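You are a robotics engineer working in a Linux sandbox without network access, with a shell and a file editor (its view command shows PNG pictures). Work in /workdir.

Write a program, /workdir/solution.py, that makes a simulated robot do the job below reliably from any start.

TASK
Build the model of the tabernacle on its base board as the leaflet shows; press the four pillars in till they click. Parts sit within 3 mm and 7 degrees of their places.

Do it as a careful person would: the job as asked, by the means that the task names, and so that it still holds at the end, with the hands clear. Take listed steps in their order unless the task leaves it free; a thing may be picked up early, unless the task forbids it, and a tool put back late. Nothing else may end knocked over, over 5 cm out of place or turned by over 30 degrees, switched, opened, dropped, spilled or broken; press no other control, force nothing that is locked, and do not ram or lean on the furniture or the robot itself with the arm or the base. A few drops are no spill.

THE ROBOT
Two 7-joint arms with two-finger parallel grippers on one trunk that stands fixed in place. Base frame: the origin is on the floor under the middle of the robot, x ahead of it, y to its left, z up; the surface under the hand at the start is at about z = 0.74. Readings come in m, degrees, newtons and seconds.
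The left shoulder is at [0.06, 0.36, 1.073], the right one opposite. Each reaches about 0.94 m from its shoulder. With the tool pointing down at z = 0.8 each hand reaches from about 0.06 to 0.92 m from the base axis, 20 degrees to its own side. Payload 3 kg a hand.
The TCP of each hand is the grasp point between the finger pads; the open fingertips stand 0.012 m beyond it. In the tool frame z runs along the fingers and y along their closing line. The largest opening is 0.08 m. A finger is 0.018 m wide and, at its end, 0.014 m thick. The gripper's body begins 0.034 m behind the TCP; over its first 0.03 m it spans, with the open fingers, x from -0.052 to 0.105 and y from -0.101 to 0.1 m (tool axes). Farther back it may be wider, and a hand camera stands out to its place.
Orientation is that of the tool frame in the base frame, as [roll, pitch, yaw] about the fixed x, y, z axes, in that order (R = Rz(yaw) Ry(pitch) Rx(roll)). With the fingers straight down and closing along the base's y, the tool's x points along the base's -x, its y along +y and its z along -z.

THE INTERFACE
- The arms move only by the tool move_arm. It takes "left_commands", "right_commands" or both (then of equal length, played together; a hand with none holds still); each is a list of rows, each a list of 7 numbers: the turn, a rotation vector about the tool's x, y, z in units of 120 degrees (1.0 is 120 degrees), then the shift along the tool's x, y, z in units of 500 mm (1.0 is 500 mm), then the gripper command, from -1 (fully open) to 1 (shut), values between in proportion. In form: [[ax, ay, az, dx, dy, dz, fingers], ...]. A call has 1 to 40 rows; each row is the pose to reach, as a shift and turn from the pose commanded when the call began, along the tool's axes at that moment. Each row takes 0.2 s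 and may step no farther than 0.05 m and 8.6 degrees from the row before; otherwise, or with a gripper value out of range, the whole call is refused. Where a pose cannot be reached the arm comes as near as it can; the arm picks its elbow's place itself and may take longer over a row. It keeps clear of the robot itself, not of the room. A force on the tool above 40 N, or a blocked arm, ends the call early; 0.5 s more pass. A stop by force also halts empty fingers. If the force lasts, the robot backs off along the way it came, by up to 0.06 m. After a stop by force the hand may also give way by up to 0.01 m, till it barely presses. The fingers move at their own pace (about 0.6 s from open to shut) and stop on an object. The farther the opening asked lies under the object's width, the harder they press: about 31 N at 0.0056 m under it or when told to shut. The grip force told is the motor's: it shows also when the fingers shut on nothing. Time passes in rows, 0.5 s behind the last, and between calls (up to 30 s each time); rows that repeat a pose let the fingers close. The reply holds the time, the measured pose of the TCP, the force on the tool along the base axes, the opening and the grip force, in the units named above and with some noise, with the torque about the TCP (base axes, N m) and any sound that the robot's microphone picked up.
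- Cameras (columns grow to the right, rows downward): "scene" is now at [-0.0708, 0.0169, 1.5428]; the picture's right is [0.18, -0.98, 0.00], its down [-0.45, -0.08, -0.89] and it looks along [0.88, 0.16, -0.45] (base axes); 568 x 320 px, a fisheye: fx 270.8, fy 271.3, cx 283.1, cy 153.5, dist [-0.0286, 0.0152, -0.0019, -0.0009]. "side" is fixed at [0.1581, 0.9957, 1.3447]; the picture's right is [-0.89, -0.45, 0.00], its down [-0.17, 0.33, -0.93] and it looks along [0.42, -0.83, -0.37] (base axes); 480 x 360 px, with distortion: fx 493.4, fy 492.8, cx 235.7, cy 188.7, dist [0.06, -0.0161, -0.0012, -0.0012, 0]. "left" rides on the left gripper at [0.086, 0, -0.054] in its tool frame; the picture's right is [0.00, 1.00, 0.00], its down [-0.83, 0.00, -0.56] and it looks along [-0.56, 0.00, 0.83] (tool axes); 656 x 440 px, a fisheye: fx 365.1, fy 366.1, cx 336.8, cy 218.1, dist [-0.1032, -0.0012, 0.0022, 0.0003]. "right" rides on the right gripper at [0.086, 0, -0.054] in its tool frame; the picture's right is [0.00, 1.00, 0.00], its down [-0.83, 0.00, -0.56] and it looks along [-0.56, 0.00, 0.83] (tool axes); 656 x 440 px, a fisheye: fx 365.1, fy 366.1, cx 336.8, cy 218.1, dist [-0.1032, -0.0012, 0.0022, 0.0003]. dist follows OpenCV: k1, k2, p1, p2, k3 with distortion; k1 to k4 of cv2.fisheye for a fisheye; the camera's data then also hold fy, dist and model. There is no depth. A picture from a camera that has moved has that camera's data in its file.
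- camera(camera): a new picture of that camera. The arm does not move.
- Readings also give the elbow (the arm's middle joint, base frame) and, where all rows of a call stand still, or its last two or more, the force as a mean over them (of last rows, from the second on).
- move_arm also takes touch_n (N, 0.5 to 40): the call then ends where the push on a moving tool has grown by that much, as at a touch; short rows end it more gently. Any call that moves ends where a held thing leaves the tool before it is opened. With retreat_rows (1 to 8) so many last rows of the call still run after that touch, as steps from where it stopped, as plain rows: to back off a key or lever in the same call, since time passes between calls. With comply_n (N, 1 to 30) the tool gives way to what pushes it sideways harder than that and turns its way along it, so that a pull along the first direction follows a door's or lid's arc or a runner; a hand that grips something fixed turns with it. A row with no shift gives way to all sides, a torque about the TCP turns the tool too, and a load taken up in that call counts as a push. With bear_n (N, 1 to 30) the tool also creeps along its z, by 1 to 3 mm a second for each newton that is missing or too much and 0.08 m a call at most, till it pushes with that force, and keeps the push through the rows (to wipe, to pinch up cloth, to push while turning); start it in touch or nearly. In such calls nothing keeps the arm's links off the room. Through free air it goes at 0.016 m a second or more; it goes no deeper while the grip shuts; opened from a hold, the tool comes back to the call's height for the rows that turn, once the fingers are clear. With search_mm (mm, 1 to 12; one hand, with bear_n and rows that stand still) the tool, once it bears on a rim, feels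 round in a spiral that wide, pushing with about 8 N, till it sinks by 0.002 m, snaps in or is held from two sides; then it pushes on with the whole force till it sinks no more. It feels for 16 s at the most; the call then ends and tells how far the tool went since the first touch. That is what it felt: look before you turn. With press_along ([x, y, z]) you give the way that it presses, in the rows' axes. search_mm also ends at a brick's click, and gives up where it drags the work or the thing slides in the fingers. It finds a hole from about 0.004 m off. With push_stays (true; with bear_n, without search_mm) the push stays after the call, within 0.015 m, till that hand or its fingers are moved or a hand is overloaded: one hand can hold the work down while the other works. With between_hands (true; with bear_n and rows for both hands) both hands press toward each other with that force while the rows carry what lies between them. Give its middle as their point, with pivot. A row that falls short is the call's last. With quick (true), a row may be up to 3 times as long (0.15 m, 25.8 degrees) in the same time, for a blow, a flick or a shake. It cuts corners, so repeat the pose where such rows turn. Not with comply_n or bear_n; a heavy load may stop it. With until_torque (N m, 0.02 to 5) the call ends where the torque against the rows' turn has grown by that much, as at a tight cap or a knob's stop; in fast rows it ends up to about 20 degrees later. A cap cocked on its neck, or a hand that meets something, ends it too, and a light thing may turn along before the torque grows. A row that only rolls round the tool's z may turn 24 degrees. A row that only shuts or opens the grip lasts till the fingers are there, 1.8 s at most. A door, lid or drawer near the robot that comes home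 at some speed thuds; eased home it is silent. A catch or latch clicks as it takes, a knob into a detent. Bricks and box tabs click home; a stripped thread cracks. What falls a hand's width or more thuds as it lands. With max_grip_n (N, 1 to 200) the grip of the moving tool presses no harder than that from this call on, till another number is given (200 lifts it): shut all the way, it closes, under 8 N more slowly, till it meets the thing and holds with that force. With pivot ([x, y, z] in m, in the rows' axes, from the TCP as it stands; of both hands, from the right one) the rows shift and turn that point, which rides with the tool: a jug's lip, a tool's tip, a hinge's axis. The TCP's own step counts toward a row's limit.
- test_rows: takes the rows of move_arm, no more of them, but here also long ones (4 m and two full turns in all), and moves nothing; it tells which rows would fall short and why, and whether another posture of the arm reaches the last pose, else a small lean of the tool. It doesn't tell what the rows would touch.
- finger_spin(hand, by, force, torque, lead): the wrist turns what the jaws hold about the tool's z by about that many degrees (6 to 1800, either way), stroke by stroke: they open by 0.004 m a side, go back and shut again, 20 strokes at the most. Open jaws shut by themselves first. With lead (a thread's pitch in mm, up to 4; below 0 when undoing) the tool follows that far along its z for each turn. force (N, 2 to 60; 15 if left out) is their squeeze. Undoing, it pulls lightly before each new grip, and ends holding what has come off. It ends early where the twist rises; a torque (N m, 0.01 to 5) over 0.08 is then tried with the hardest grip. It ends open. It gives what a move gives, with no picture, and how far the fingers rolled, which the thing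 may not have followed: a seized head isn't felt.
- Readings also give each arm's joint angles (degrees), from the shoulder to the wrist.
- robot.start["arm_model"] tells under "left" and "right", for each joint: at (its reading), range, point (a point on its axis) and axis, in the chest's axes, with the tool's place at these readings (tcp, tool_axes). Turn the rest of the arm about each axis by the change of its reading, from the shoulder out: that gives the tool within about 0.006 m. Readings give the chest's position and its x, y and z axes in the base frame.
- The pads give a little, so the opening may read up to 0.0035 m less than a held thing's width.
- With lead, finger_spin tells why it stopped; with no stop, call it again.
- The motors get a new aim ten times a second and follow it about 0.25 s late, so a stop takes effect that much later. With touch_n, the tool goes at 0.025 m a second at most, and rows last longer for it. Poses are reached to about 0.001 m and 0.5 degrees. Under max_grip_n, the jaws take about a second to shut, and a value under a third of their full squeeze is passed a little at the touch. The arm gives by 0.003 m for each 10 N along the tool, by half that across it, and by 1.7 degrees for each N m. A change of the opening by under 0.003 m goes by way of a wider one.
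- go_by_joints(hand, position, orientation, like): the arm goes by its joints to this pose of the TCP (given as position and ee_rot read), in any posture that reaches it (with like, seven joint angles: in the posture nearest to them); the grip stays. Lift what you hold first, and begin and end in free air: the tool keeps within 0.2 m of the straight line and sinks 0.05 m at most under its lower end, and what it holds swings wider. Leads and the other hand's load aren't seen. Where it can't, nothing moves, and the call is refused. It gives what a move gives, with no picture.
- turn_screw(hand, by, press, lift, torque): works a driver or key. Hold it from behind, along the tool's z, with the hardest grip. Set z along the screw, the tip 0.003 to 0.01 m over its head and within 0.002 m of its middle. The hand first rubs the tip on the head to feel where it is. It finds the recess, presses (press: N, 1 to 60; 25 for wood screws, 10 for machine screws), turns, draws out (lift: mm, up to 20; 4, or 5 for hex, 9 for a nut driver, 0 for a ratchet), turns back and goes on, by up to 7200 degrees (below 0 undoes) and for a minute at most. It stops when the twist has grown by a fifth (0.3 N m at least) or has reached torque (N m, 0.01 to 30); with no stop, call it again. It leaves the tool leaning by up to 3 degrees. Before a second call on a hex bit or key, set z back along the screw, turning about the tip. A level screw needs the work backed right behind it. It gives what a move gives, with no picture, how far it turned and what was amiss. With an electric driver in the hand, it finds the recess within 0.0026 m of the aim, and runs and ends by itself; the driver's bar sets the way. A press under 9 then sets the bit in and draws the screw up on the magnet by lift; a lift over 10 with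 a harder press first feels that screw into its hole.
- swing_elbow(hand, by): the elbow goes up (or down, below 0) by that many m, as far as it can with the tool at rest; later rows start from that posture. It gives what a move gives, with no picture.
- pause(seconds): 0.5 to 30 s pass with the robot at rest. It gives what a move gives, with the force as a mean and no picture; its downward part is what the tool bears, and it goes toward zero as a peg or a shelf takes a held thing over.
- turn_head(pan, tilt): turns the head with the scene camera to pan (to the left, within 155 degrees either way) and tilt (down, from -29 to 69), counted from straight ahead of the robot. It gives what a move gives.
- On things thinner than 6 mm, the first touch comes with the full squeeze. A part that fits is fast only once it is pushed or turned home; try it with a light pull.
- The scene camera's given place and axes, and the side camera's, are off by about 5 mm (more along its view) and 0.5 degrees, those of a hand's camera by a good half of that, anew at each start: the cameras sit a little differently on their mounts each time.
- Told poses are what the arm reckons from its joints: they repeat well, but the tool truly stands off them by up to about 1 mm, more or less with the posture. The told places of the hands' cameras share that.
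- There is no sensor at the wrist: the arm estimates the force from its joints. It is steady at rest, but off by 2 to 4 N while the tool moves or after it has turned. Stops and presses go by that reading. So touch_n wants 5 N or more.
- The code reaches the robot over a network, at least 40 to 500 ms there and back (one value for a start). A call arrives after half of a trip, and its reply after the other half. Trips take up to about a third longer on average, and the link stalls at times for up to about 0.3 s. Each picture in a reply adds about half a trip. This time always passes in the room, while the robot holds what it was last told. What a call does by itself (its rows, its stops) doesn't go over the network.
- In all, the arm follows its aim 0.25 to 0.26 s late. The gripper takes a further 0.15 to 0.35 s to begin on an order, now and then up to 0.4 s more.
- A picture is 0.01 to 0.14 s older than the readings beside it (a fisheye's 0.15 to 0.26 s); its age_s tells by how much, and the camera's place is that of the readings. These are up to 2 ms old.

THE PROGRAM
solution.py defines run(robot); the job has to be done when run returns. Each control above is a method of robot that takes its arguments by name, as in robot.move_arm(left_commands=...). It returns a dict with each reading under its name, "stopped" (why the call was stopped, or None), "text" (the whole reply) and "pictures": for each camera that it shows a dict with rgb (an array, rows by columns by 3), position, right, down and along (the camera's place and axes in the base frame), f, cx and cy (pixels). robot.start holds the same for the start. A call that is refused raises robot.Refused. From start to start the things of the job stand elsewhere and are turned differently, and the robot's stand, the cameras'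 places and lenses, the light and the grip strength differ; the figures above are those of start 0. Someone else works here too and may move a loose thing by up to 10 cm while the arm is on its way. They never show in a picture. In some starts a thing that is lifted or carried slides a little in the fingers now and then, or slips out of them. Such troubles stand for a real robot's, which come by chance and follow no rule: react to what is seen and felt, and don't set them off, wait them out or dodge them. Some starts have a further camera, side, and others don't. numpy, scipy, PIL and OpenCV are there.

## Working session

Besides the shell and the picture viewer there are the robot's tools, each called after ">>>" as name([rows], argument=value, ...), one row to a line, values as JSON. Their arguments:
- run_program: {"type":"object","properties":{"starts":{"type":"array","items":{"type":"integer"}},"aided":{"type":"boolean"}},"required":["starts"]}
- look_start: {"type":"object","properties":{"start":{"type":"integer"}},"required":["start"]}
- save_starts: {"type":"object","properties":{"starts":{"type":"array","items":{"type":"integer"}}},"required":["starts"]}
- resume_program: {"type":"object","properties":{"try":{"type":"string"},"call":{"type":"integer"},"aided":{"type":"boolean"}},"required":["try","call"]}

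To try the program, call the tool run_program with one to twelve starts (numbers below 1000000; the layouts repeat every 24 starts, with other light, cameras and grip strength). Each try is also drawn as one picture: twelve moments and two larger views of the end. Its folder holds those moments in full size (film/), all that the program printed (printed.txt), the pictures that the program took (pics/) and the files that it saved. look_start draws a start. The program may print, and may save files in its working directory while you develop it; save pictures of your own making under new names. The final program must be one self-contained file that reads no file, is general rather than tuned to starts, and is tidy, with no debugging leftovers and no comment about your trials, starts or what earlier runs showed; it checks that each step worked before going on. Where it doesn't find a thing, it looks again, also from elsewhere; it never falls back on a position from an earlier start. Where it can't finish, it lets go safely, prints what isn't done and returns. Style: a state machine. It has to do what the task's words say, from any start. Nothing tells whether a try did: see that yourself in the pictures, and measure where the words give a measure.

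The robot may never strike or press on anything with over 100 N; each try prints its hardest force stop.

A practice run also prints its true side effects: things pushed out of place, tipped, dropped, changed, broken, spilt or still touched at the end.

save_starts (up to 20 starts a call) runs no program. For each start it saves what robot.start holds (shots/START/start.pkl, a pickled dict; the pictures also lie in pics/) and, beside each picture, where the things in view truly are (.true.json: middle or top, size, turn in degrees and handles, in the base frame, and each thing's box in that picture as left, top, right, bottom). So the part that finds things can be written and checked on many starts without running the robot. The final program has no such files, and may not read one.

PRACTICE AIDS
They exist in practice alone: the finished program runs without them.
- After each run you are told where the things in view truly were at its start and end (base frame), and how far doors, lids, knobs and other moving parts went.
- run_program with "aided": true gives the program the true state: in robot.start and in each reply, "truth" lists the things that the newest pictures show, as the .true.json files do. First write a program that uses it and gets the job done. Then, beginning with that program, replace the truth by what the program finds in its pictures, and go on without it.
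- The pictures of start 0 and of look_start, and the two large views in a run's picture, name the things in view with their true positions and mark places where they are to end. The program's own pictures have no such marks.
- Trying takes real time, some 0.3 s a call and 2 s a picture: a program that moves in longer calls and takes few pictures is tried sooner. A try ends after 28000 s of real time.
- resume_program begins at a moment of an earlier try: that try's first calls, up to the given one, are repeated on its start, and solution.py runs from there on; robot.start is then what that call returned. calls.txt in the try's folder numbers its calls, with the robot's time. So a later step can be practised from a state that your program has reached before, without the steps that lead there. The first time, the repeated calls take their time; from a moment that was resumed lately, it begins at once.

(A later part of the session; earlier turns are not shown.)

```bash
cd /workdir && wc -l src/*.py dev/*.py && cat src/a_geometry.py src/b_kit.py
```

```text
   283 src/a_geometry.py
   241 src/b_kit.py
   193 src/c_edges.py
   149 src/d_silhouettes.py
   174 src/e_scene.py
   159 src/f_arm.py
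   316 src/g_planner.py
   368 src/h_builder.py
    86 dev/base.py
     9 dev/build.py
    33 dev/colstat.py
    13 dev/colstat2.py
    32 dev/colstat3.py
    37 dev/dry.py
    18 dev/dry2.py
    14 dev/e1.py
    17 dev/e2.py
    28 dev/e3.py
    40 dev/e4.py
    31 dev/e5.py
    34 dev/e6.py
    39 dev/e7.py
    20 dev/e8.py
    15 dev/e9.py
     3 dev/ed.py
    35 dev/fitboard.py
    33 dev/fitleaf.py
    44 dev/fitpart.py
    15 dev/fitpil.py
    11 dev/handview.py
    24 dev/kin.py
    23 dev/lg.py
    52 dev/lib.py
    18 dev/maps.py
   101 dev/models0.py
    14 dev/pics.py
    30 dev/sheet.py
    14 dev/sheet2.py
    10 dev/show.py
    13 dev/t1.py
    12 dev/t2.py
    32 dev/t3.py
    15 dev/t4.py
     5 dev/t5.py
     9 dev/t6.py
    14 dev/t7.py
    14 dev/t8.py
    10 dev/truth.py
    96 dev/wrap.py
  2996 total
"""Builds the tabernacle model on its base board with two arms and their hand cameras.

Lengths are in m and angles in degrees, but the kit is described in mm. A pose is a 4 x 4 matrix.
"""
import contextlib
import enum
import functools
import itertools

import cv2
import numpy as np
from scipy.spatial.transform import Rotation

MM = 0.001
UP = np.array([0.0, 0.0, 1.0])


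# ---------------------------------------------------------------- poses

def shift(x=0.0, y=0.0, z=0.0):
    pose = np.eye(4)
    pose[:3, 3] = x, y, z
    return pose


def turn(axis, degrees):
    c, s = np.cos(np.radians(degrees)), np.sin(np.radians(degrees))
    i, j = {'x': (1, 2), 'y': (2, 0), 'z': (0, 1)}[axis]
    pose = np.eye(4)
    pose[i, i], pose[i, j], pose[j, i], pose[j, j] = c, -s, s, c
    return pose


def upright(x, y, z, yaw):
    return shift(x, y, z) @ turn('z', yaw)


def nudge(six):
    """The pose made by a shift and a rotation vector in degrees."""
    pose = shift(*six[:3])
    pose[:3, :3] = cv2.Rodrigues(np.radians(np.asarray(six[3:], float)))[0]
    return pose


def six_of(pose):
    return np.r_[pose[:3, 3], Rotation.from_matrix(pose[:3, :3]).as_rotvec(degrees=True)]


def inverse(pose):
    back = np.eye(4)
    back[:3, :3] = pose[:3, :3].T
    back[:3, 3] = -pose[:3, :3].T @ pose[:3, 3]
    return back


def apply(pose, points):
    return np.asarray(points, float) @ pose[:3, :3].T + pose[:3, 3]


def unit(vectors):
    return vectors / (np.linalg.norm(vectors, axis=-1, keepdims=True) + 1e-12)


def yaw_of(pose):
    return np.degrees(np.arctan2(pose[1, 0] - pose[0, 1], pose[0, 0] + pose[1, 1]))


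def lean_of(pose):
    return np.degrees(np.arccos(np.clip(pose[2, 2], -1, 1)))


def apart(a, b):
    """Distance and angle between two poses."""
    six = six_of(inverse(a) @ b)
    return np.linalg.norm(six[:3]), np.linalg.norm(six[3:])


# ---------------------------------------------------------------- solids

COLOURS = {
    'unknown': (120, 120, 120), 'table': (85, 99, 114), 'wood': (176, 154, 110), 'recess': (132, 115, 83),
    'silver': (175, 174, 165), 'hole': (48, 45, 39), 'gold': (160, 124, 34), 'bronze': (135, 77, 37),
    'flame': (215, 92, 33), 'water': (70, 137, 182), 'bread': (196, 178, 132), 'grey': (112, 108, 97),
    'coal': (60, 46, 39), 'red': (165, 58, 58), 'purple': (98, 70, 130), 'paper': (195, 191, 177),
    'hidden': (120, 120, 120)}
PAINT = {name: index for index, name in enumerate(COLOURS)}


class Solid:
    """A convex body between two rings of corners, given in mm; its side edges may be those of a round surface."""

    def __init__(self, lower, upper, paint, rounded=False):
        lower, upper = np.asarray(lower, float) * MM, np.asarray(upper, float) * MM
        self.lower, self.upper, self.paint, self.rounded = lower, upper, PAINT[paint], rounded
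        self.corners = np.r_[lower, upper]
        self.centre = self.corners.mean(0)
        self.radius = np.linalg.norm(self.corners - self.centre, axis=1).max()
        sides = np.cross(np.roll(upper, -1, 0) - lower, upper - np.roll(lower, -1, 0))
        caps = [np.cross(ring - ring.mean(0), np.roll(ring, -1, 0) - ring.mean(0)).sum(0) for ring in (lower, upper)]
        normals, anchors = unit(np.r_[sides, caps]), np.r_[lower, lower[:1], upper[:1]]
        self.normals = normals * np.sign(np.sum(normals * (anchors - self.centre), 1))[:, None]
        self.offsets = np.sum(self.normals * anchors, 1)

    def at(self, pose):
        return Solid(apply(pose, self.lower) / MM, apply(pose, self.upper) / MM, list(PAINT)[self.paint], self.rounded)

    def edges(self):
        """Each edge as its two ends, the normals of its two faces and whether it is only a facet's border."""
        count = len(self.lower)
        for i in range(count):
            j = (i + 1) % count
            yield self.lower[i], self.lower[j], self.normals[i], self.normals[count], False
            yield self.upper[i], self.upper[j], self.normals[i], self.normals[count + 1], False
            yield self.lower[j], self.upper[j], self.normals[i], self.normals[j], self.rounded


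def rectangle(x, y, long, wide, z):
    return [(x + a * long / 2, y + b * wide / 2, z) for a, b in ((-1, -1), (1, -1), (1, 1), (-1, 1))]


def circle(x, y, radius, z, count):
    return [(x + radius * np.cos(a), y + radius * np.sin(a), z) for a in np.arange(count) * 2 * np.pi / count]


def block(x, y, long, wide, z0, z1, paint):
    return [Solid(rectangle(x, y, long, wide, z0), rectangle(x, y, long, wide, z1), paint)]


def lathe(x, y, profile, paint, count=24):
    """A round body from its profile, a list of (radius, height)."""
    rings = [circle(x, y, radius, z, count) for radius, z in profile]
    return [Solid(a, b, paint, True) for a, b in zip(rings, rings[1:]) if a[0][2] != b[0][2]]


def rod(a, b, radius, paint):
    a, b = np.array(a, float), np.array(b, float)
    across = np.linalg.svd((b - a)[None])[2][1:]
    ring = np.array(circle(0, 0, radius, 0, 10))[:, :2] @ across
    return [Solid(a + ring, b + ring, paint, True)]


def fence(x, y, outer, bottom, top, z0, z1, paint):
    """Four walls round a pocket; outer, bottom and top are the (length, width) of the outside and of the pocket."""
    rings = [rectangle(x, y, *size, z) for size, z in ((outer, z0), (bottom, z0), (outer, z1), (top, z1))]
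    a, b, c, d = rings
    return [Solid([a[k - 1], a[k], b[k], b[k - 1]], [c[k - 1], c[k], d[k], d[k - 1]], paint) for k in range(4)]


def hoop(inner, outer, z0, z1, paint, count=32):
    a, b, c, d = (circle(0, 0, radius, z, count) for z in (z0, z1) for radius in (outer, inner))
    return [Solid([a[k - 1], a[k], b[k], b[k - 1]], [c[k - 1], c[k], d[k], d[k - 1]], paint) for k in range(count)]


def patch(x, y, long, wide, z, paint):
    """The mouth of a pocket, drawn on the face that it is cut into."""
    return block(x, y, long, wide, z - 0.02, z + 0.02, paint)


def spot(x, y, radius, z, paint):
    return lathe(x, y, [(radius, z - 0.02), (radius, z + 0.02)], paint)


class Shape:
    """A rigid body made of solids, with sample points along their edges."""

    def __init__(self, solids, spacing=1.5 * MM):
        self.solids = solids
        self.centres = np.array([solid.centre for solid in solids])
        self.radii = np.array([solid.radius for solid in solids])
        self.corners = np.concatenate([solid.corners for solid in solids])
        self.low, self.high = self.corners.min(0), self.corners.max(0)
        self.centre = (self.low + self.high) / 2
        self.radius = np.linalg.norm(self.corners - self.centre, axis=1).max()
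        rows = []
        for index, solid in enumerate(solids):
            for number, (a, b, left, right, facet) in enumerate(solid.edges()):
                length = np.linalg.norm(b - a)
                if length < 0.3 * MM or (solid.radius > 0 and number % 3 == 0 and self.is_flat(solid)):
                    continue
                count = max(1, round(length / spacing))
                for part in (np.arange(count) + 0.5) / count:
                    rows.append(np.r_[a + part * (b - a), (b - a) / length, left, right, facet,
                                      min(1.0, length / spacing), index, number, part])
        rows = np.array(rows)
        self.points, self.tangents, self.left, self.right = (rows[:, k:k + 3] for k in (0, 3, 6, 9))
        self.facet, self.share = rows[:, 12] > 0, rows[:, 13]
        self.origin = rows[:, 14:]

    @staticmethod
    def is_flat(solid):
        return np.linalg.norm(solid.upper[0] - solid.lower[0]) < 0.1 * MM


class Body:
    """A shape at a pose."""

    def __init__(self, shape, pose):
        self.shape, self.pose = shape, pose

    @property
    def centre(self):
        return apply(self.pose, self.shape.centre)


def cast(eye, rays, bodies):
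    """What each ray from the eye meets first: its distance, paint, face normal and the body's index (or -1)."""
    depth, paint = np.full(len(rays), np.inf), np.zeros(len(rays), int)
    normal, owner = np.zeros((len(rays), 3)), np.full(len(rays), -1)
    for number, body in enumerate(bodies):
        shape, start = body.shape, apply(inverse(body.pose), eye)
        own = rays @ body.pose[:3, :3]
        sight = shape.centre - start
        near = np.flatnonzero(sight @ sight - np.maximum(own @ sight, 0) ** 2 < shape.radius ** 2)
        if not len(near):
            continue
        sights = shape.centres - start
        close = np.sum(sights ** 2, 1) - np.maximum(own[near] @ sights.T, 0) ** 2 < shape.radii ** 2
        for index in np.flatnonzero(close.any(0)):
            solid, some = shape.solids[index], near[close[:, index]]
            slope = own[some] @ solid.normals.T
            reach = (solid.offsets - solid.normals @ start) / np.where(slope == 0, 1e-12, slope)
            entries = np.where(slope < 0, reach, -np.inf)
            enter, leave = entries.max(1), np.where(slope >= 0, reach, np.inf).min(1)
            hit = (enter < leave) & (enter > 0) & (enter < depth[some])
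            some = some[hit]
            depth[some], paint[some], owner[some] = enter[hit], solid.paint, number
            normal[some] = solid.normals[entries[hit].argmax(1)] @ body.pose[:3, :3].T
    return depth, paint, normal, owner


# ---------------------------------------------------------------- clearance

class Boxes:
    """Boxes as the poses of their middles and their half sizes."""

    def __init__(self, frames, halves):
        self.frames, self.halves = frames, halves

    @staticmethod
    def of(rows):
        """From rows of (x, y, long, wide, z0, z1) in mm."""
        rows = np.array(rows, float).reshape(-1, 6) * MM
        frames = np.array([shift(x, y, (z0 + z1) / 2) for x, y, _, _, z0, z1 in rows]).reshape(-1, 4, 4)
        return Boxes(frames, np.c_[rows[:, 2:4], rows[:, 5] - rows[:, 4]] / 2)

    def __add__(self, other):
        return Boxes(np.r_[self.frames, other.frames], np.r_[self.halves, other.halves])

    def at(self, pose):
        return Boxes(pose @ self.frames, self.halves)

    def columns(self):
        """Upright boxes that enclose these and all that lies under them."""
        frames, halves = [], []
        for frame, half in zip(self.frames, self.halves):
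            longest = np.argmax(np.linalg.norm(frame[:2, :3], axis=0) * half)
            level = turn('z', np.degrees(np.arctan2(frame[1, longest], frame[0, longest])))
            frames.append(shift(*frame[:3, 3] - 0.1 * UP) @ level)
            halves.append(np.abs(level[:3, :3].T @ frame[:3, :3]) @ half + 0.1 * UP)
        return Boxes(np.array(frames), np.array(halves))

    def clearance(self, poses, other, enough=0.03):
        """For each of the poses given to these boxes, at least how far they stay from the other boxes."""
        frames = (np.reshape(poses, (-1, 1, 4, 4)) @ self.frames).reshape(-1, 4, 4)
        halves = np.tile(self.halves, (len(frames) // len(self.halves), 1))
        spans = [np.einsum('nij,nj->ni', np.abs(f[:, :3, :3]), h) for f, h in ((frames, halves), (other.frames, other.halves))]
        gaps = np.abs(frames[:, None, :3, 3] - other.frames[:, :3, 3]) - spans[0][:, None] - spans[1]
        i, j = np.nonzero((gaps < enough).all(2))
        back = frames[i, :3, :3].transpose(0, 2, 1)
        turned = back @ other.frames[j, :3, :3]
        offset = back @ (other.frames[j, :3, 3:] - frames[i, :3, 3:])
        theirs = turned.transpose(0, 2, 1)
        ours = np.broadcast_to(np.eye(3), theirs.shape)
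        axes = np.concatenate([ours, theirs, unit(np.cross(ours[:, :, None], theirs[:, None])).reshape(-1, 9, 3)], 1)
        spaces = np.abs(axes @ offset) - np.abs(axes) @ halves[i, :, None] - np.abs(axes @ turned) @ other.halves[j, :, None]
        least = np.full(len(frames) // len(self.halves), enough)
        np.minimum.at(least, i // len(self.halves), spaces.max((1, 2)))
        return least

    def distance(self, points):
        """From each point to the nearest box."""
        local = np.einsum('...mi,mij->...mj', points[..., None, :] - self.frames[:, :3, 3], self.frames[:, :3, :3])
        return np.linalg.norm(np.maximum(np.abs(local) - self.halves, 0), axis=-1).min(-1)


# ---------------------------------------------------------------- the kit

SIGNS = (-1, 1)
CORNERS = tuple(itertools.product(SIGNS, SIGNS))
BOARD_TOP, RECESS_FLOOR, SLOT_TOP = 19, 15, 30
SOCKETS = [(u, 46 * v) for u in (-82, 58) for v in SIGNS]
SLOTS = [(-126, 46 * v, 55.7, 12.6) for v in SIGNS] + [(-12, 46 * v, 107.7, 12.6) for v in SIGNS] + [(-164, 0, 12.6, 75.4)]
RACK_PITCH, RACK_FLOOR = 35, 5


class Kind:
    """A sort of thing.

    It has a look (solids), boxes that enclose it (x, y, long, wide, z0, z1), grips (the point between the pads, the
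    direction of the closing line, the width there) and the number of ways it can be turned about z and be the same.
    """

    def __init__(self, name, solids, boxes, grips=(), rough=(), turns=2, spacing=1.2):
        self.name, self.shape, self.grips, self.turns = name, Shape(solids, spacing * MM), grips, turns
        self.boxes, self.rough = Boxes.of(boxes), rough
        self.round = turns > 4
        self.height = self.shape.high[2]

    def yaws(self, step):
        """Turns about z that differ in how they look."""
        return np.arange(0, 360 / self.turns, step)


def squarely(z, along_x, along_y):
    return [((0, 0, z), 0, along_x), ((0, 0, z), 90, along_y)]


def anywhere(z, width, step=15):
    return [((0, 0, z), direction, width) for direction in range(0, 180, step)]


def askew(z):
    return [(roll, z) for roll in (-20, -10, 0, 10, 20)]


def horns(offset, z0, z1, paint):
    return [s for a, b in CORNERS for s in lathe(a * offset, b * offset, [(1.7, z0), (0.5, z1)], paint, 10)]


def make_board():
    solids = block(0, 0, 364, 150, 3, BOARD_TOP, 'wood') + spot(97.4, 0, 10.2, BOARD_TOP, 'recess')
    for recess in ((-126, 0, 19.5, 31.5), (-52, 0, 15.3, 15.3), (4.2, 20, 30.2, 17.5), (4, -20, 23.3, 15.3),
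                   (149.8, 0, 42.4, 42.4)):
        solids += patch(*recess, BOARD_TOP, 'recess')
    for u, v, long, wide in SLOTS:
        inner = np.array([long - 7, wide - 7])
        solids += block(u, v, long, wide, BOARD_TOP, SLOT_TOP - 1.5, 'hidden') + patch(u, v, *inner, SLOT_TOP - 1.5, 'hole')
        solids += fence(u, v, (long, wide), inner, inner + 3, SLOT_TOP - 1.5, SLOT_TOP, 'silver')
    for u, v in SOCKETS:
        solids += block(u, v, 17.8, 17.8, BOARD_TOP, SLOT_TOP - 0.5, 'recess') + patch(u, v, 17.8, 17.8, SLOT_TOP - 0.5, 'silver')
    boxes = [(0, 0, 364, 150, 0, BOARD_TOP)] + [(*slot, 0, SLOT_TOP) for slot in SLOTS]
    boxes += [(u, v, 18, 18, 0, SLOT_TOP) for u, v in SOCKETS]
    grips = [((u, 46 * v, 26), 90, 12.6) for u in (-31, -12, 30) for v in SIGNS]
    return Kind('base board', solids, boxes, grips, turns=1, spacing=3)


def make_rack():
    """The rack is too wide to hold; its grip puts the open fingers before its front end, to push it."""
    gaps = [(k * RACK_PITCH, 5.7 if k < 2 else 3.9) for k in range(-3, 4)]
    stops = [-121] + [x + side * gap / 2 for x, gap in gaps for side in SIGNS] + [121]
    solids = block(0, 0, 242, 90, 0, RACK_FLOOR, 'grey')
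    for a, b in zip(stops[::2], stops[1::2]):
        solids += block((a + b) / 2, 0, b - a, 90, RACK_FLOOR, 13, 'grey')
    return Kind('panel rack', solids, [(0, 0, 242, 90, 0, 13)], [((-134, 0, 11), 90, 36)], turns=1, spacing=4)


def make_holder():
    solids = block(0, 0, 76, 76, 0, 19.5, 'grey')
    for a, b in CORNERS:
        solids += spot(21 * a, 21 * b, 7.6, 19.5, 'hole')
    return Kind('pillar holder', solids, [(0, 0, 76, 76, 0, 19.5)], turns=4, spacing=3)


def make_leaflet():
    """The leaflet stands on its foot and leans back."""
    lean = turn('y', 24.3)
    sheet = Solid(*(apply(lean, rectangle(0.5, 0, 1, 422, z)) for z in (0, 350)), 'unknown')
    kind = Kind('leaflet', [sheet], [(110, 0, 110, 424, 0, 115)], turns=1, spacing=50)
    kind.boxes += Boxes.of([(30, 0, 60, 424, 0, 355)]).at(lean)
    return kind


def make_altar():
    solids = block(0, 0, 40, 40, 0, 21.8, 'bronze') + fence(0, 0, (40, 40), (29.6, 29.6), (29.6, 29.6), 21.8, 29, 'bronze')
    boxes = [(0, 0, 40, 40, 0, 29)] + [(17.8 * a, 17.8 * b, 3.6, 3.6, 29, 34) for a, b in CORNERS]
    return Kind('bronze altar', solids + horns(17.8, 29, 33.5, 'bronze'), boxes, squarely(17, 40, 40), askew(22), turns=4)


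def make_foot():
    solids = lathe(0, 0, [(9, 0), (9, 12.9), (6.6, 17), (7, 19.2), (2.9, 19.2), (2.9, 24.3), (1.9, 25.5)], 'bronze')
    return Kind('laver foot', solids, [(0, 0, 17, 17, 0, 19), (0, 0, 6, 6, 19, 26)], anywhere(12, 18), askew(13), turns=24)


def make_lampstand():
    solids = block(0, 0, 22, 14, 0, 14, 'gold') + lathe(0, 0, [(3.5, 14), (1.6, 19), (1.6, 44.7)], 'gold', 12)
    for k in range(-3, 4):
        solids += lathe(6 * k, 0, [(2.1, 44.7), (2.1, 48.5)], 'gold', 12)
    for k in (1, 2, 3):
        arc = [(6 * k * np.cos(a), 0, 39 - 6 * k * np.sin(a)) for a in np.linspace(0, np.pi, 2 * k + 3)]
        path = [(6 * k, 0, 44.7)] + arc + [(-6 * k, 0, 44.7)]
        for a, b in zip(path, path[1:]):
            solids += rod(a, b, 1.4, 'gold')
    return Kind('lampstand', solids, [(0, 0, 22, 14, 0, 14), (0, 0, 40, 4.2, 14, 49)], [((0, 0, 36), 90, 4)], [(0, 40)])


def make_showbread():
    solids = block(0, 0, 28, 16, 0, 5.7, 'gold') + block(0, 0, 30, 18, 15.4, 22.2, 'gold')
    for a, b in CORNERS:
        solids += block(11.5 * a, 5.5 * b, 3.8, 3.8, 5.7, 15.4, 'gold')
    for a in SIGNS:
        solids += lathe(7 * a, 0, [(5.4, 22.2), (5.4, 30.3)], 'bread')
    boxes = [(0, 0, 30, 18, 0, 22.2), (0, 0, 25, 11, 22, 31)]
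    return Kind('showbread table', solids, boxes, squarely(15, 30, 18) + [((0, 0, 22), 90, 18)], [(0, 21)])


def make_incense():
    solids = block(0, 0, 14, 14, 0, 26.6, 'gold') + block(0, 0, 16, 16, 26.6, 30.1, 'gold') + horns(6, 30.1, 34.5, 'gold')
    return Kind('incense altar', solids, [(0, 0, 16, 16, 0, 35)], squarely(22, 16, 16), [(0, 26)], turns=4)


def make_ark():
    solids = block(0, 0, 18, 30, 0, 11.6, 'gold') + fence(0, 0, (18, 30), (13, 24.2), (13, 24.2), 11.6, 25, 'gold')
    for a in SIGNS:
        solids += rod((10.2 * a, -27, 8.1), (10.2 * a, 27, 8.1), 1.3, 'gold')
    boxes = [(0, 0, 18, 30, 0, 25)] + [(10.2 * a, 0, 2.6, 54, 6.8, 9.4) for a in SIGNS]
    return Kind('ark', solids, boxes, squarely(17, 18, 30), askew(21))


def make_grate():
    solids = block(0, 0, 28, 28, 0, 5.1, 'coal') + lathe(0, 0, [(8.1, 5.1), (8.1, 19.1), (0.6, 27.7)], 'flame')
    return Kind('fire grate', solids, [(0, 0, 28, 28, 0, 5.1), (0, 0, 15, 15, 5, 28)], anywhere(15, 16.2), askew(16), turns=4)


def make_basin():
    solids = lathe(0, 0, [(7.8, 0), (13.1, 4.2), (16.1, 8.7), (16.1, 16)], 'bronze', 32)
    solids += hoop(14.6, 16.1, 16, 17.6, 'bronze') + spot(0, 0, 14.6, 16, 'water')
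    return Kind('laver basin', solids, [(0, 0, 32, 20, 0, 17.6), (0, 0, 20, 32, 0, 17.6)], anywhere(10, 32.2), askew(14), turns=24)


def make_lid():
    solids = block(0, 0, 10.7, 22.4, 0, 6.7, 'gold') + block(0, 0, 18, 30, 6.7, 9.7, 'gold')
    for b in SIGNS:
        solids += lathe(0, 10.3 * b, [(3.7, 9.7), (2.5, 19.4), (1.8, 21), (1, 24)], 'gold', 12)
    for a, b in CORNERS:
        tip = [(x, y, 25.2 + (4.5 - b * y) / 4) for x, y, _ in rectangle(4.6 * a, 4.5 * b, 2.2, 6.9, 0)]
        solids.append(Solid(rectangle(4.6 * a, 9.4 * b, 2.2, 6.9, 9.7), tip, 'gold'))
    return Kind('ark lid', solids, [(0, 0, 18, 30, 0, 9.7), (0, 0, 11.4, 28, 9.7, 26)], [((0, 0, 17), 0, 11.4)], [(0, 11), (0, 19)])


def make_pillar():
    profile = [(2.6, 0), (3.9, 1.9), (3.9, 9.8), (6, 9.8), (6, 73), (7.4, 78), (7.4, 79.5), (2.6, 79.5), (2.6, 88), (0.9, 91.5)]
    boxes = [(0, 0, 12, 12, 0, 73), (0, 0, 14, 14, 73, 80), (0, 0, 5, 5, 80, 92)]
    return Kind('pillar', lathe(0, 0, profile, 'gold'), boxes, anywhere(64, 14), turns=24, spacing=1.5)


def make_wall(name, length):
    solids = block(0, 0, length - 8, 4.5, 0, 10, 'gold') + block(0, 0, length, 4.5, 10, 76, 'gold')
    return Kind(name, solids, [(0, 0, length, 4.5, 0, 76)], [((0, 0, z), 90, 4.5) for z in (56, 62)], spacing=2)


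def make_curtain(name, paint):
    solids = block(0, 0, 70, 2.9, 0, 64, paint) + block(0, 0, 112, 14, 64, 70.5, paint)
    for a in SIGNS:
        solids += spot(46 * a, 0, 3.2, 70.5, 'hole')
    return Kind(name, solids, [(0, 0, 70, 2.9, 0, 64), (0, 0, 112, 14, 64, 70.5)], [((0, 0, 63), 90, 14)], spacing=2)


BOARD, RACK, HOLDER, LEAFLET = make_board(), make_rack(), make_holder(), make_leaflet()
ALTAR, FOOT, LAMPSTAND, SHOWBREAD = make_altar(), make_foot(), make_lampstand(), make_showbread()
INCENSE, ARK, GRATE, BASIN, LID, PILLAR = make_incense(), make_ark(), make_grate(), make_basin(), make_lid(), make_pillar()
SHORT_WALL, LONG_WALL, END_WALL = make_wall('short wall', 56), make_wall('long wall', 108), make_wall('end wall', 76)
SCREEN, VEIL = make_curtain('red screen', 'red'), make_curtain('purple veil', 'purple')
FURNITURE = (ALTAR, FOOT, LAMPSTAND, SHOWBREAD, INCENSE, ARK, GRATE, BASIN, LID)
PANELS = (SHORT_WALL, LONG_WALL, END_WALL, SCREEN, VEIL)
RACK_LOAD = (SHORT_WALL, LONG_WALL, END_WALL, SHORT_WALL, LONG_WALL, VEIL, SCREEN)


def spot_on(x, y, z, yaw=0):
    return upright(x * MM, y * MM, z * MM, yaw)


RACK_SPOTS = [spot_on(k * RACK_PITCH, 0, RACK_FLOOR, 90) for k in range(-3, 4)]
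HOLDER_SPOTS = [spot_on(21 * a, 21 * b, 2) for a, b in CORNERS]


class Seat:
    """A place for a part: the leaflet's step, what goes there, on which kind of host, where on it and how deep it goes in."""

    def __init__(self, step, kind, host, spot, depth):
        self.step, self.kind, self.host, self.spot, self.depth = step, kind, host, spot, depth * MM


def leaflet_seats():
    """The seats in the leaflet's order; within a step the far and the low parts come first."""
    recesses = ((ALTAR, 149.8, 0), (FOOT, 97.4, 0), (SHOWBREAD, 4.2, 20), (INCENSE, -52, 0), (ARK, -126, 0), (LAMPSTAND, 4, -20))
    seats = [Seat(2, kind, BOARD, spot_on(u, v, RECESS_FLOOR), 4) for kind, u, v in recesses]
    seats += [Seat(3, GRATE, ALTAR, spot_on(0, 0, 21.8), 7.2), Seat(3, BASIN, FOOT, spot_on(0, 0, 19.2), 6.3),
              Seat(3, LID, ARK, spot_on(0, 0, 18.3), 6.7)]
    seats += [Seat(4, PILLAR, BOARD, spot_on(u, v, 18.3), 11) for u, v in sorted(SOCKETS, key=lambda place: -place[1])]
    seats += [Seat(5, kind, BOARD, spot_on(u, v, BOARD_TOP, yaw), 11) for kind, u, v, yaw in (
        (SHORT_WALL, -126, 46, 0), (LONG_WALL, -12, 46, 0), (END_WALL, -164, 0, 90), (SHORT_WALL, -126, -46, 0),
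        (LONG_WALL, -12, -46, 0))]
    return seats + [Seat(6, kind, BOARD, spot_on(u, 0, 33.8, 90), 12) for kind, u in ((SCREEN, 58), (VEIL, -82))]


def loaded(kind, loads):
    """The shape of a kind with things at its spots."""
    solids = [solid.at(spot) for load, spot in loads for solid in load.shape.solids]
    return Shape(kind.shape.solids + solids, 1.0)


# ---------------------------------------------------------------- the hand

PAD_POINT, FINGERTIP, WIDEST = 7 * MM, 12 * MM, 80 * MM
CAMERA_AT, CAMERA_SLANT = np.array([86, 0, -54]) * MM, 34
DOWN = turn('y', 180)
HAND = Boxes.of([(0, 0, 48, 202, -50, -34), (0, 0, 64, 206, -150, -50), (-39, 0, 26, 36, -82, -42), (92, 0, 42, 44, -90, -44),
                 (60, 0, 60, 44, -110, -80), (0, 0, 92, 92, -290, -150)])


def finger_boxes(gap):
    return Boxes.of([(0, side * (gap / MM + inner + outer) / 2, wide, outer - inner, z0, z1) for side in SIGNS
                     for wide, inner, outer, z0, z1 in ((18, 0, 14.5, -8, 12), (19, 3, 20, -15, -8), (21, 6, 26.5, -34, -15))])


@functools.lru_cache(maxsize=None)
def hand_shape(gap):
    """What the hand hides from its camera at an opening in mm."""
    solids = block(0, 0, 41, 208, -100, -34, 'hidden')
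    for side in SIGNS:
        rings = [rectangle(0, side * (gap / 2 + (inner + outer) / 2), wide, outer - inner, z) for z, wide, inner, outer in (
            (12.5, 18.5, -0.3, 15), (-8, 18.5, -0.3, 17), (-8.5, 18.5, 4, 17), (-22, 22, 8, 27.5), (-34, 22, 8, 27.5))]
        solids += [Solid(a, b, 'hidden') for a, b in zip(rings, rings[1:])]
    return Shape(solids, 1.0)
```

```bash
cd /workdir && cat src/c_edges.py src/d_silhouettes.py
```

```text
# ---------------------------------------------------------------- pictures and their edges

class View:
    """A picture of a hand camera, with the hand as it was at that time."""

    def __init__(self, side, picture, tool, gap, mount, balance):
        self.side, self.rgb = side, np.asarray(picture['rgb'], np.float32) * np.float32(balance)
        self.focal = np.array([picture['f'], picture['fy']])
        self.middle = np.array([picture['cx'], picture['cy']])
        self.angles = np.linspace(0, 1.35, 700)
        self.radii = self.angles * np.polyval(np.r_[picture['dist'][3::-1], 1], self.angles ** 2)
        self.told = shift(*picture['position'])
        self.told[:3, :3] = Rotation.from_matrix(np.c_[picture['right'], picture['down'], picture['along']]).as_matrix()
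        self.tool, self.hand = tool, Body(hand_shape(round(gap / MM, 1)), tool)
        self.pose = self.told @ mount
        self.light = cv2.blur(self.rgb.max(2), (7, 7))
        dark = (self.rgb.max(2) < 14).astype(np.uint8)
        rows, columns = np.indices(dark.shape)
        dark &= np.hypot(columns - self.middle[0], rows - self.middle[1]) > 0.45 * dark.shape[1]
        lit = 1 - cv2.morphologyEx(dark, cv2.MORPH_OPEN, np.ones((5, 5), np.uint8))
        self.room = cv2.distanceTransform(np.pad(lit, 1), cv2.DIST_L2, 3)[1:-1, 1:-1]

    def project_own(self, points):
        aside = np.hypot(points[..., 0], points[..., 1]) + 1e-12
        radius = np.interp(np.arctan2(aside, points[..., 2]), self.angles, self.radii, right=9.0)
        return self.middle + self.focal * points[..., :2] * (radius / aside)[..., None]

    def project(self, points):
        return self.project_own(apply(inverse(self.pose), points))

    def rays(self, pixels):
        flat = (pixels - self.middle) / self.focal
        angle = np.interp(np.linalg.norm(flat, axis=-1), self.radii, self.angles)[..., None]
        return np.concatenate([unit(flat) * np.sin(angle), np.cos(angle)], -1) @ self.pose[:3, :3].T

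    def margin(self, pixels):
        """How many pixels each place lies inside the lit picture."""
        return sample(self.room, pixels)

    @property
    def eye(self):
        return self.pose[:3, 3]


def sample(image, pixels):
    """The image's values at pixel places of any array shape; zero outside of it."""
    flat = np.asarray(pixels, np.float32).reshape(-1, 2)
    padded = np.zeros((len(flat) // 512 * 512 + 512, 2), np.float32)
    padded[:len(flat)] = flat
    values = cv2.remap(image, padded.reshape(-1, 512, 2), None, cv2.INTER_LINEAR)
    return values.reshape(len(padded), -1)[:len(flat)].reshape(np.shape(pixels)[:-1] + image.shape[2:])


def tint(rgb):
    """Colour without brightness, on a scale where a colour cast is only an offset."""
    logs = np.log(np.asarray(rgb, np.float32) + 10)
    return logs - logs.mean(-1, keepdims=True)


TINTS = tint(list(COLOURS.values()))
LIGHTNESS = np.log(np.mean(list(COLOURS.values()), 1))


class Outline:
    """The edge points of a body that a view should show, and where the picture does show them."""

    def __init__(self, view, body, others):
        self.view, shape = view, body.shape
        sight = shape.points - apply(inverse(body.pose), view.eye)
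        left, right = np.sum(sight * shape.left, 1) < 0, np.sum(sight * shape.right, 1) < 0
        index = np.flatnonzero(np.where(shape.facet, left != right, left | right))
        points = apply(body.pose, shape.points[index])
        pixels = view.project(points)
        along = view.project(points + shape.tangents[index] @ body.pose[:3, :3].T * MM) - pixels
        keep = (view.margin(pixels) > 5) & (np.linalg.norm(along, axis=1) > 0.25)
        index, points, pixels, along = index[keep], points[keep], pixels[keep], along[keep]
        across = unit(along) @ np.array([[0.0, 1.0], [-1.0, 0.0]])
        probes = view.rays(pixels + np.array([-1.6, -0.3, 0.3, 1.6])[:, None, None] * across).reshape(-1, 3)
        depth, paint, normal, owner = (a.reshape((5, len(index)) + a.shape[1:]) for a in cast(
            view.eye, np.r_[probes, unit(points - view.eye)], [body] + others))
        seen = (depth[4] > np.linalg.norm(points - view.eye, axis=1) - 0.4 * MM) & (owner[1:3] == 0).any(0)
        seen &= (paint != PAINT['hidden']).all(0) & (paint[0] == paint[1]) & (paint[2] == paint[3])
        crease = (np.sum(normal[1] * normal[2], 1) < 0.6) & (np.sum(normal[0] * normal[3], 1) < 0.6)
        keep = seen & ((paint[1] != paint[2]) | crease)
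        self.index, self.across, self.paints = index[keep], across[keep], paint[1:3, keep]
        self.points = shape.points[self.index]
        self.contrast = TINTS[self.paints[1]] - TINTS[self.paints[0]]
        self.coloured = (np.linalg.norm(self.contrast, axis=1) > 0.2) & (self.paints > 0).all(0)
        self.worth = shape.share[self.index] * np.minimum(1, np.linalg.norm(along[keep], axis=1) / 2)
        self.worth *= np.where(self.paints[0] == self.paints[1], 0.25, 1.0)
        self.worth *= np.clip((sample(view.light, pixels[keep]) - 10) / 25, 0.1, 1)
        self.outer = (owner[1] != owner[2])[keep] & self.coloured
        self.found, self.weight = pixels[keep], np.zeros(len(self.index))

    def search(self, pose, reach):
        """Looks across each edge, with the body at this pose, for the likeliest step in colour within reach pixels."""
        if not len(self.index):
            return self
        pixels = self.view.project(apply(pose, self.points))
        steps = np.arange(-np.ceil(reach) - 3, np.ceil(reach) + 3.1, 0.5)
        line = pixels[:, None] + steps[:, None] * self.across[:, None]
        along = (self.across @ np.array([[0.0, 1.0], [-1.0, 0.0]]))[:, None]
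        rgb = sum(sample(self.view.rgb, line + k * along) for k in (-1.2, 0, 1.2)) / 3
        before, after = (rgb[:, :-12] + rgb[:, 2:-10]) / 2, (rgb[:, 10:-2] + rgb[:, 12:]) / 2
        slope = (rgb[:, 7:-5] + rgb[:, 8:-4] - rgb[:, 4:-8] - rgb[:, 5:-7]) / 2
        steps, size = steps[6:-6], np.linalg.norm(self.contrast, axis=1)[:, None]
        match = np.einsum('nkc,nc->nk', tint(after) - tint(before), unit(self.contrast)) / (0.6 * size + 1e-6)
        lighter = (LIGHTNESS[self.paints[1]] - LIGHTNESS[self.paints[0]])[:, None] * (self.paints > 0).all(0)[:, None]
        plain = np.where((np.abs(lighter) > 0.2) & (lighter * slope.sum(2) < 0), 0.1, 1.0)
        gate = np.where(self.coloured[:, None], np.clip(match, 0, 1) ** 2, plain)
        steep = np.linalg.norm(slope, axis=2)
        strength = np.minimum(steep / (rgb.mean((1, 2))[:, None] + 25), 0.5) ** 0.5 * gate
        peak = (steep >= np.roll(steep, 1, 1)) & (steep >= np.roll(steep, -1, 1)) & (steep > 5)
        peak[:, [0, -1]] = False
        score = peak * strength * np.exp(-0.5 * (steps / reach) ** 2) * (self.view.margin(line[:, 6:-6]) > 4)
        rows, best = np.arange(len(score)), np.clip(score.argmax(1), 1, len(steps) - 2)
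        a, b, c = (steep[rows, best + k] for k in (-1, 0, 1))
        offset = steps[best] + 0.5 * np.clip((a - c) / (2 * (a - 2 * b + c) - 1e-6), -0.5, 0.5)
        self.found = pixels + offset[:, None] * self.across
        self.weight = self.worth * np.clip((strength[rows, best] * peak[rows, best] - 0.1) / 0.35, 0, 1)
        self.weight *= np.where(self.outer, 1.0, min(1.0, (4 / reach) ** 3))
        return self

    def misses(self, in_camera):
        """How many pixels each found edge lies from the model's, with the body at this pose in the camera's frame."""
        return np.sum((self.view.project_own(apply(in_camera, self.points)) - self.found) * self.across, 1)


def settle(misses, weights, x, spread, scale, rounds=3):
    """Robust least squares: minimises the weighted misses, with a prior of the given spread around zero."""
    x, spread = np.array(x, float), np.asarray(spread, float)
    steps = np.minimum(spread, 1.0) * 1e-3
    for _ in range(rounds):
        now = misses(x)
        slopes = np.array([(misses(x + step) - now) / step.sum() for step in np.diag(steps)]).T * spread
        robust = weights / (1 + (now / scale) ** 2) ** 2
        normal = slopes.T @ (slopes * robust[:, None]) + np.eye(len(x))
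        x -= spread * np.linalg.solve(normal, slopes.T @ (robust * now) + x / spread)
    return x, spread * np.sqrt(np.diag(np.linalg.inv(normal)))


def spread_of(millimetres, degrees):
    """How far a pose may be off along and about its three axes."""
    return np.r_[np.broadcast_to(millimetres, 3) * MM, np.broadcast_to(degrees, 3)]


def agreement(outlines, misses):
    """The share of the expected edges that are found where they should be."""
    hits = np.concatenate([outline.weight for outline in outlines]) * np.exp(-0.5 * (misses / 1.2) ** 2)
    return hits.sum() / (sum(outline.worth.sum() for outline in outlines) + 3)


class Fit:
    """The pose of a body refined by its edges in some views. The spread is meant in the frame, else in its own axes."""

    def __init__(self, views, body, others, spread, reach=8, frame=None):
        frame = body.pose if frame is None else frame
        within = inverse(frame) @ body.pose
        cameras = [inverse(view.pose) @ frame for view in views]

        def misses(six):
            return np.concatenate([o.misses(camera @ nudge(six) @ within) for o, camera in zip(outlines, cameras)])

        self.six, self.pose = np.zeros(6), body.pose
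        for number, reach in enumerate(np.geomspace(reach, 2, 5 if reach > 4 else 3)):
            if number % 2 == 0:
                outlines = [Outline(view, Body(body.shape, self.pose), others + [view.hand]) for view in views]
            weights = np.concatenate([outline.search(self.pose, reach).weight for outline in outlines])
            self.six, self.doubt = settle(misses, 0.5 * weights, self.six, spread, max(0.8, reach / 2.5))
            self.pose = frame @ nudge(self.six) @ within
        self.outlines, self.quality = outlines, agreement(outlines, misses(self.six))


def calibrate(views, board, others):
    """Finds how a camera sits on its mount, and the board's pose, from views of the board from many sides."""
    def cameras(x):
        return [view.told @ nudge(x[6:12]) @ nudge(six) for view, six in zip(views, x[12:].reshape(-1, 6))]

    def misses(x):
        pose = board.pose @ nudge(x[:6])
        return np.concatenate([outline.misses(inverse(camera) @ pose) for outline, camera in zip(outlines, cameras(x))])

    spread = np.r_[spread_of((8, 8, 3), (0.1, 0.1, 2)), spread_of(3, 0.5), np.tile(spread_of(0.4, 0.08), len(views))]
    x = np.zeros(len(spread))
    for reach in (30, 18, 10, 6, 4, 3, 2):
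        body = Body(board.shape, board.pose @ nudge(x[:6]))
        for view, camera in zip(views, cameras(x)):
            view.pose = camera
        outlines = [Outline(view, body, others + [view.hand]).search(body.pose, reach) for view in views]
        x = settle(misses, 0.5 * np.concatenate([o.weight for o in outlines]), x, spread, max(0.8, reach / 2.5), 2)[0]
    return nudge(x[6:12]), board.pose @ nudge(x[:6]), agreement(outlines, misses(x))


# ---------------------------------------------------------------- finding things by their colours and silhouettes

def chroma(rgb):
    """Colour without brightness, as a point of a plane with grey at its origin."""
    red, green, blue = np.moveaxis(np.asarray(rgb, np.float32) + 2, -1, 0)
    total = red + green + blue
    return np.stack([0.707 * (red - blue) / total, 1.225 * (green / total - 1 / 3)], -1)


CHROMAS = chroma(list(COLOURS.values()))


def balance_of(picture):
    """The channel gains that give the blue table top its known colour."""
    rgb = cv2.blur(np.asarray(picture['rgb'], np.float32), (5, 5))[::3, ::3].reshape(-1, 3)
    blue = rgb[(rgb[:, 2] > 1.12 * rgb[:, 0] + 3) & (rgb[:, 1] > rgb[:, 0]) & (rgb[:, 0] > 20)]
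    if len(blue) < 500:
        return None
    gains = np.array(COLOURS['table']) / np.median(blue / blue.sum(1)[:, None], 0)
    return gains / gains.mean()


def misfit(chromas, paint):
    """From 0, where a colour is that of the paint (one, or one for each), to 1, where it surely is not."""
    known = CHROMAS[paint]
    strength, way, off = np.linalg.norm(known, axis=-1), unit(known), chromas - known
    along = np.sum(off * way, -1) / (0.04 + 0.55 * strength)
    across = (off[..., 0] * way[..., 1] - off[..., 1] * way[..., 0]) / (0.03 + 0.2 * strength)
    return np.where(paint == PAINT['unknown'], 0.6, np.minimum(1, np.hypot(along, across)))


class Evidence:
    """A view set against what is known of the scene, to tell where a further thing would explain it better."""

    STEP = 3

    def __init__(self, view, bodies):
        self.view = view
        rows, columns = np.indices(view.rgb.shape[:2])[:, 1::self.STEP, 1::self.STEP]
        rays = view.rays(np.stack([columns, rows], -1).reshape(-1, 2))
        self.depth, self.paint = (a.reshape(rows.shape) for a in cast(view.eye, rays, bodies + [view.hand])[:2])

    def gains(self, points, paints, slack):
        """For each paint what it gains at these points, which may lie the slack behind known things; and which are seen."""
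        pixels = self.view.project(points)
        cells = np.clip(np.rint((pixels[..., ::-1] - 1) / self.STEP).astype(int), 0, np.array(self.depth.shape) - 1)
        depth, known = (a[cells[..., 0], cells[..., 1]] for a in (self.depth, self.paint))
        seen = (self.view.margin(pixels) > 3) & (known != PAINT['hidden'])
        seen &= depth > np.linalg.norm(points - self.view.eye, axis=-1) - slack
        colours = chroma(sample(self.view.rgb, pixels))
        before = misfit(colours, known)
        return [np.float32((before - misfit(colours, paint)) * seen) for paint in paints], seen


class Plan:
    """A map of the work area from above."""

    CELL = 3 * MM
    POINTS = np.stack(np.mgrid[0.35:1.2:CELL, -0.8:0.55:CELL], -1)

    def __init__(self, evidence, height, paints, reach=0.42):
        points = np.dstack([self.POINTS, np.full(self.POINTS.shape[:2], height)])
        total, self.count = 0, 0
        for item in evidence:
            gains, seen = item.gains(points, paints, 0.02)
            seen &= np.linalg.norm(points - item.view.eye, axis=-1) < reach
            total, self.count = total + np.max(gains, 0).clip(0) * seen, self.count + seen
        self.gain, self.points = np.float32(total / np.maximum(self.count, 1)), points

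    def peaks(self, size, count, allowed=True):
        """The places where a thing of this size is likeliest."""
        smooth, found = cv2.GaussianBlur(self.gain, (0, 0), size / 4 / self.CELL) * allowed, []
        while len(found) < count and smooth.max() > 0.06:
            found.append(self.points[np.unravel_index(smooth.argmax(), smooth.shape)])
            smooth[np.linalg.norm(self.points - found[-1], axis=-1) < size] = 0
        return found

    def patches(self, mask):
        """The outlines of a mask's patches, without specks."""
        mask = cv2.morphologyEx(mask.astype(np.uint8), cv2.MORPH_OPEN, np.ones((7, 7), np.uint8))
        contours = cv2.findContours(mask, cv2.RETR_EXTERNAL, cv2.CHAIN_APPROX_SIMPLE)[0]
        return [self.POINTS[contour[:, 0, 1], contour[:, 0, 0]] for contour in contours]


class Window:
    """What a view shows round one place, redrawn as by a pinhole camera that aims at it."""

    def __init__(self, evidence, centre, shape, leeway, cell):
        eye, self.cell, self.shape = evidence.view.eye, cell, shape
        self.distance, ahead = np.linalg.norm(centre - eye), unit(centre - eye)
        right = unit(np.cross(evidence.view.pose[:3, 1], ahead))
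        self.axes = np.c_[right, np.cross(ahead, right), ahead]
        self.inner, self.leeway = int(1.05 * shape.radius / cell) + 2, int(leeway / cell) + 1
        steps = np.arange(-self.inner - self.leeway, self.inner + self.leeway + 1) * cell
        points = centre + steps[None, :, None] * self.axes[:, 0] + steps[:, None, None] * self.axes[:, 1]
        self.paints = sorted({solid.paint for solid in shape.solids} - {PAINT['hidden']})
        self.gains, seen = evidence.gains(points, self.paints, shape.radius + leeway / 2)
        self.worth = seen[self.leeway:-self.leeway, self.leeway:-self.leeway].mean() ** 2 / self.distance

    def scores(self, rotation, offsets):
        """The gain in area for the shape so turned, with its middle at each offset from the window's place."""
        local = (self.shape.corners - self.shape.centre) @ (self.axes.T @ rotation).T
        flat = local[:, :2] * self.distance / np.maximum(self.distance + local[:, 2:], 0.03) / self.cell
        corners, start = np.int32(np.rint((flat + self.inner) * 16)), 0
        canvas = np.zeros((2 * self.inner + 1,) * 2, np.uint8)
        for solid in self.shape.solids:
            cv2.fillConvexPoly(canvas, cv2.convexHull(corners[start:start + len(solid.corners)]), solid.paint, shift=4)
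            start += len(solid.corners)
        total = sum(cv2.matchTemplate(gain, np.float32(canvas == paint), cv2.TM_CCORR)
                    for gain, paint in zip(self.gains, self.paints))
        moved = offsets @ self.axes
        places = moved[:, :2] * self.distance / (self.distance + moved[:, 2:]) / self.cell + self.leeway
        return sample(total, places) * self.cell ** 2, np.count_nonzero(canvas) * self.cell ** 2


class Match:
    """The best pose of a shape among the given rotations near a place: its gain in area and in share of its silhouette."""

    def __init__(self, evidence, shape, centre, rotations, leeway, heights=(0.0,)):
        cell = max(MM, shape.radius / 45)
        windows = sorted((Window(e, centre, shape, leeway + np.ptp(heights), cell) for e in evidence), key=lambda w: -w.worth)
        windows = [w for w in windows[:4] if w.worth > 0.3 * windows[0].worth]
        steps = np.arange(-int(leeway / cell), int(leeway / cell) + 1) * cell
        offsets = np.stack(np.meshgrid(steps, steps, heights), -1).reshape(-1, 3)
        self.gain, self.share, self.pose = -1.0, 0.0, None
        for rotation in rotations if windows else ():
            gains, areas = zip(*(w.scores(rotation, offsets) for w in windows))
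            gains = np.mean(gains, 0)
            if gains.max() > self.gain:
                self.gain, self.share = gains.max(), gains.max() / np.mean(areas)
                self.pose = shift(*centre + offsets[gains.argmax()] - rotation @ shape.centre)
                self.pose[:3, :3] = rotation


def match_standing(evidence, shape, place, floor, yaws, leeway):
    """The best match for a shape that stands upright on a floor near a place."""
    centre = np.r_[place[:2], floor + shape.centre[2]]
    return Match(evidence, shape, centre, [turn('z', yaw)[:3, :3] for yaw in yaws], leeway)


def locate(evidence, shape, place, floor, yaws, leeway):
    """As match_standing, and then once more with finer turns round the best."""
    coarse = match_standing(evidence, shape, place, floor, yaws, leeway)
    if coarse.pose is None or len(yaws) == 1:
        return coarse
    finer = yaw_of(coarse.pose) + np.linspace(-0.8, 0.8, 9) * (yaws[1] - yaws[0])
    return match_standing(evidence, shape, apply(coarse.pose, shape.centre), floor, finer, leeway / 2)
```

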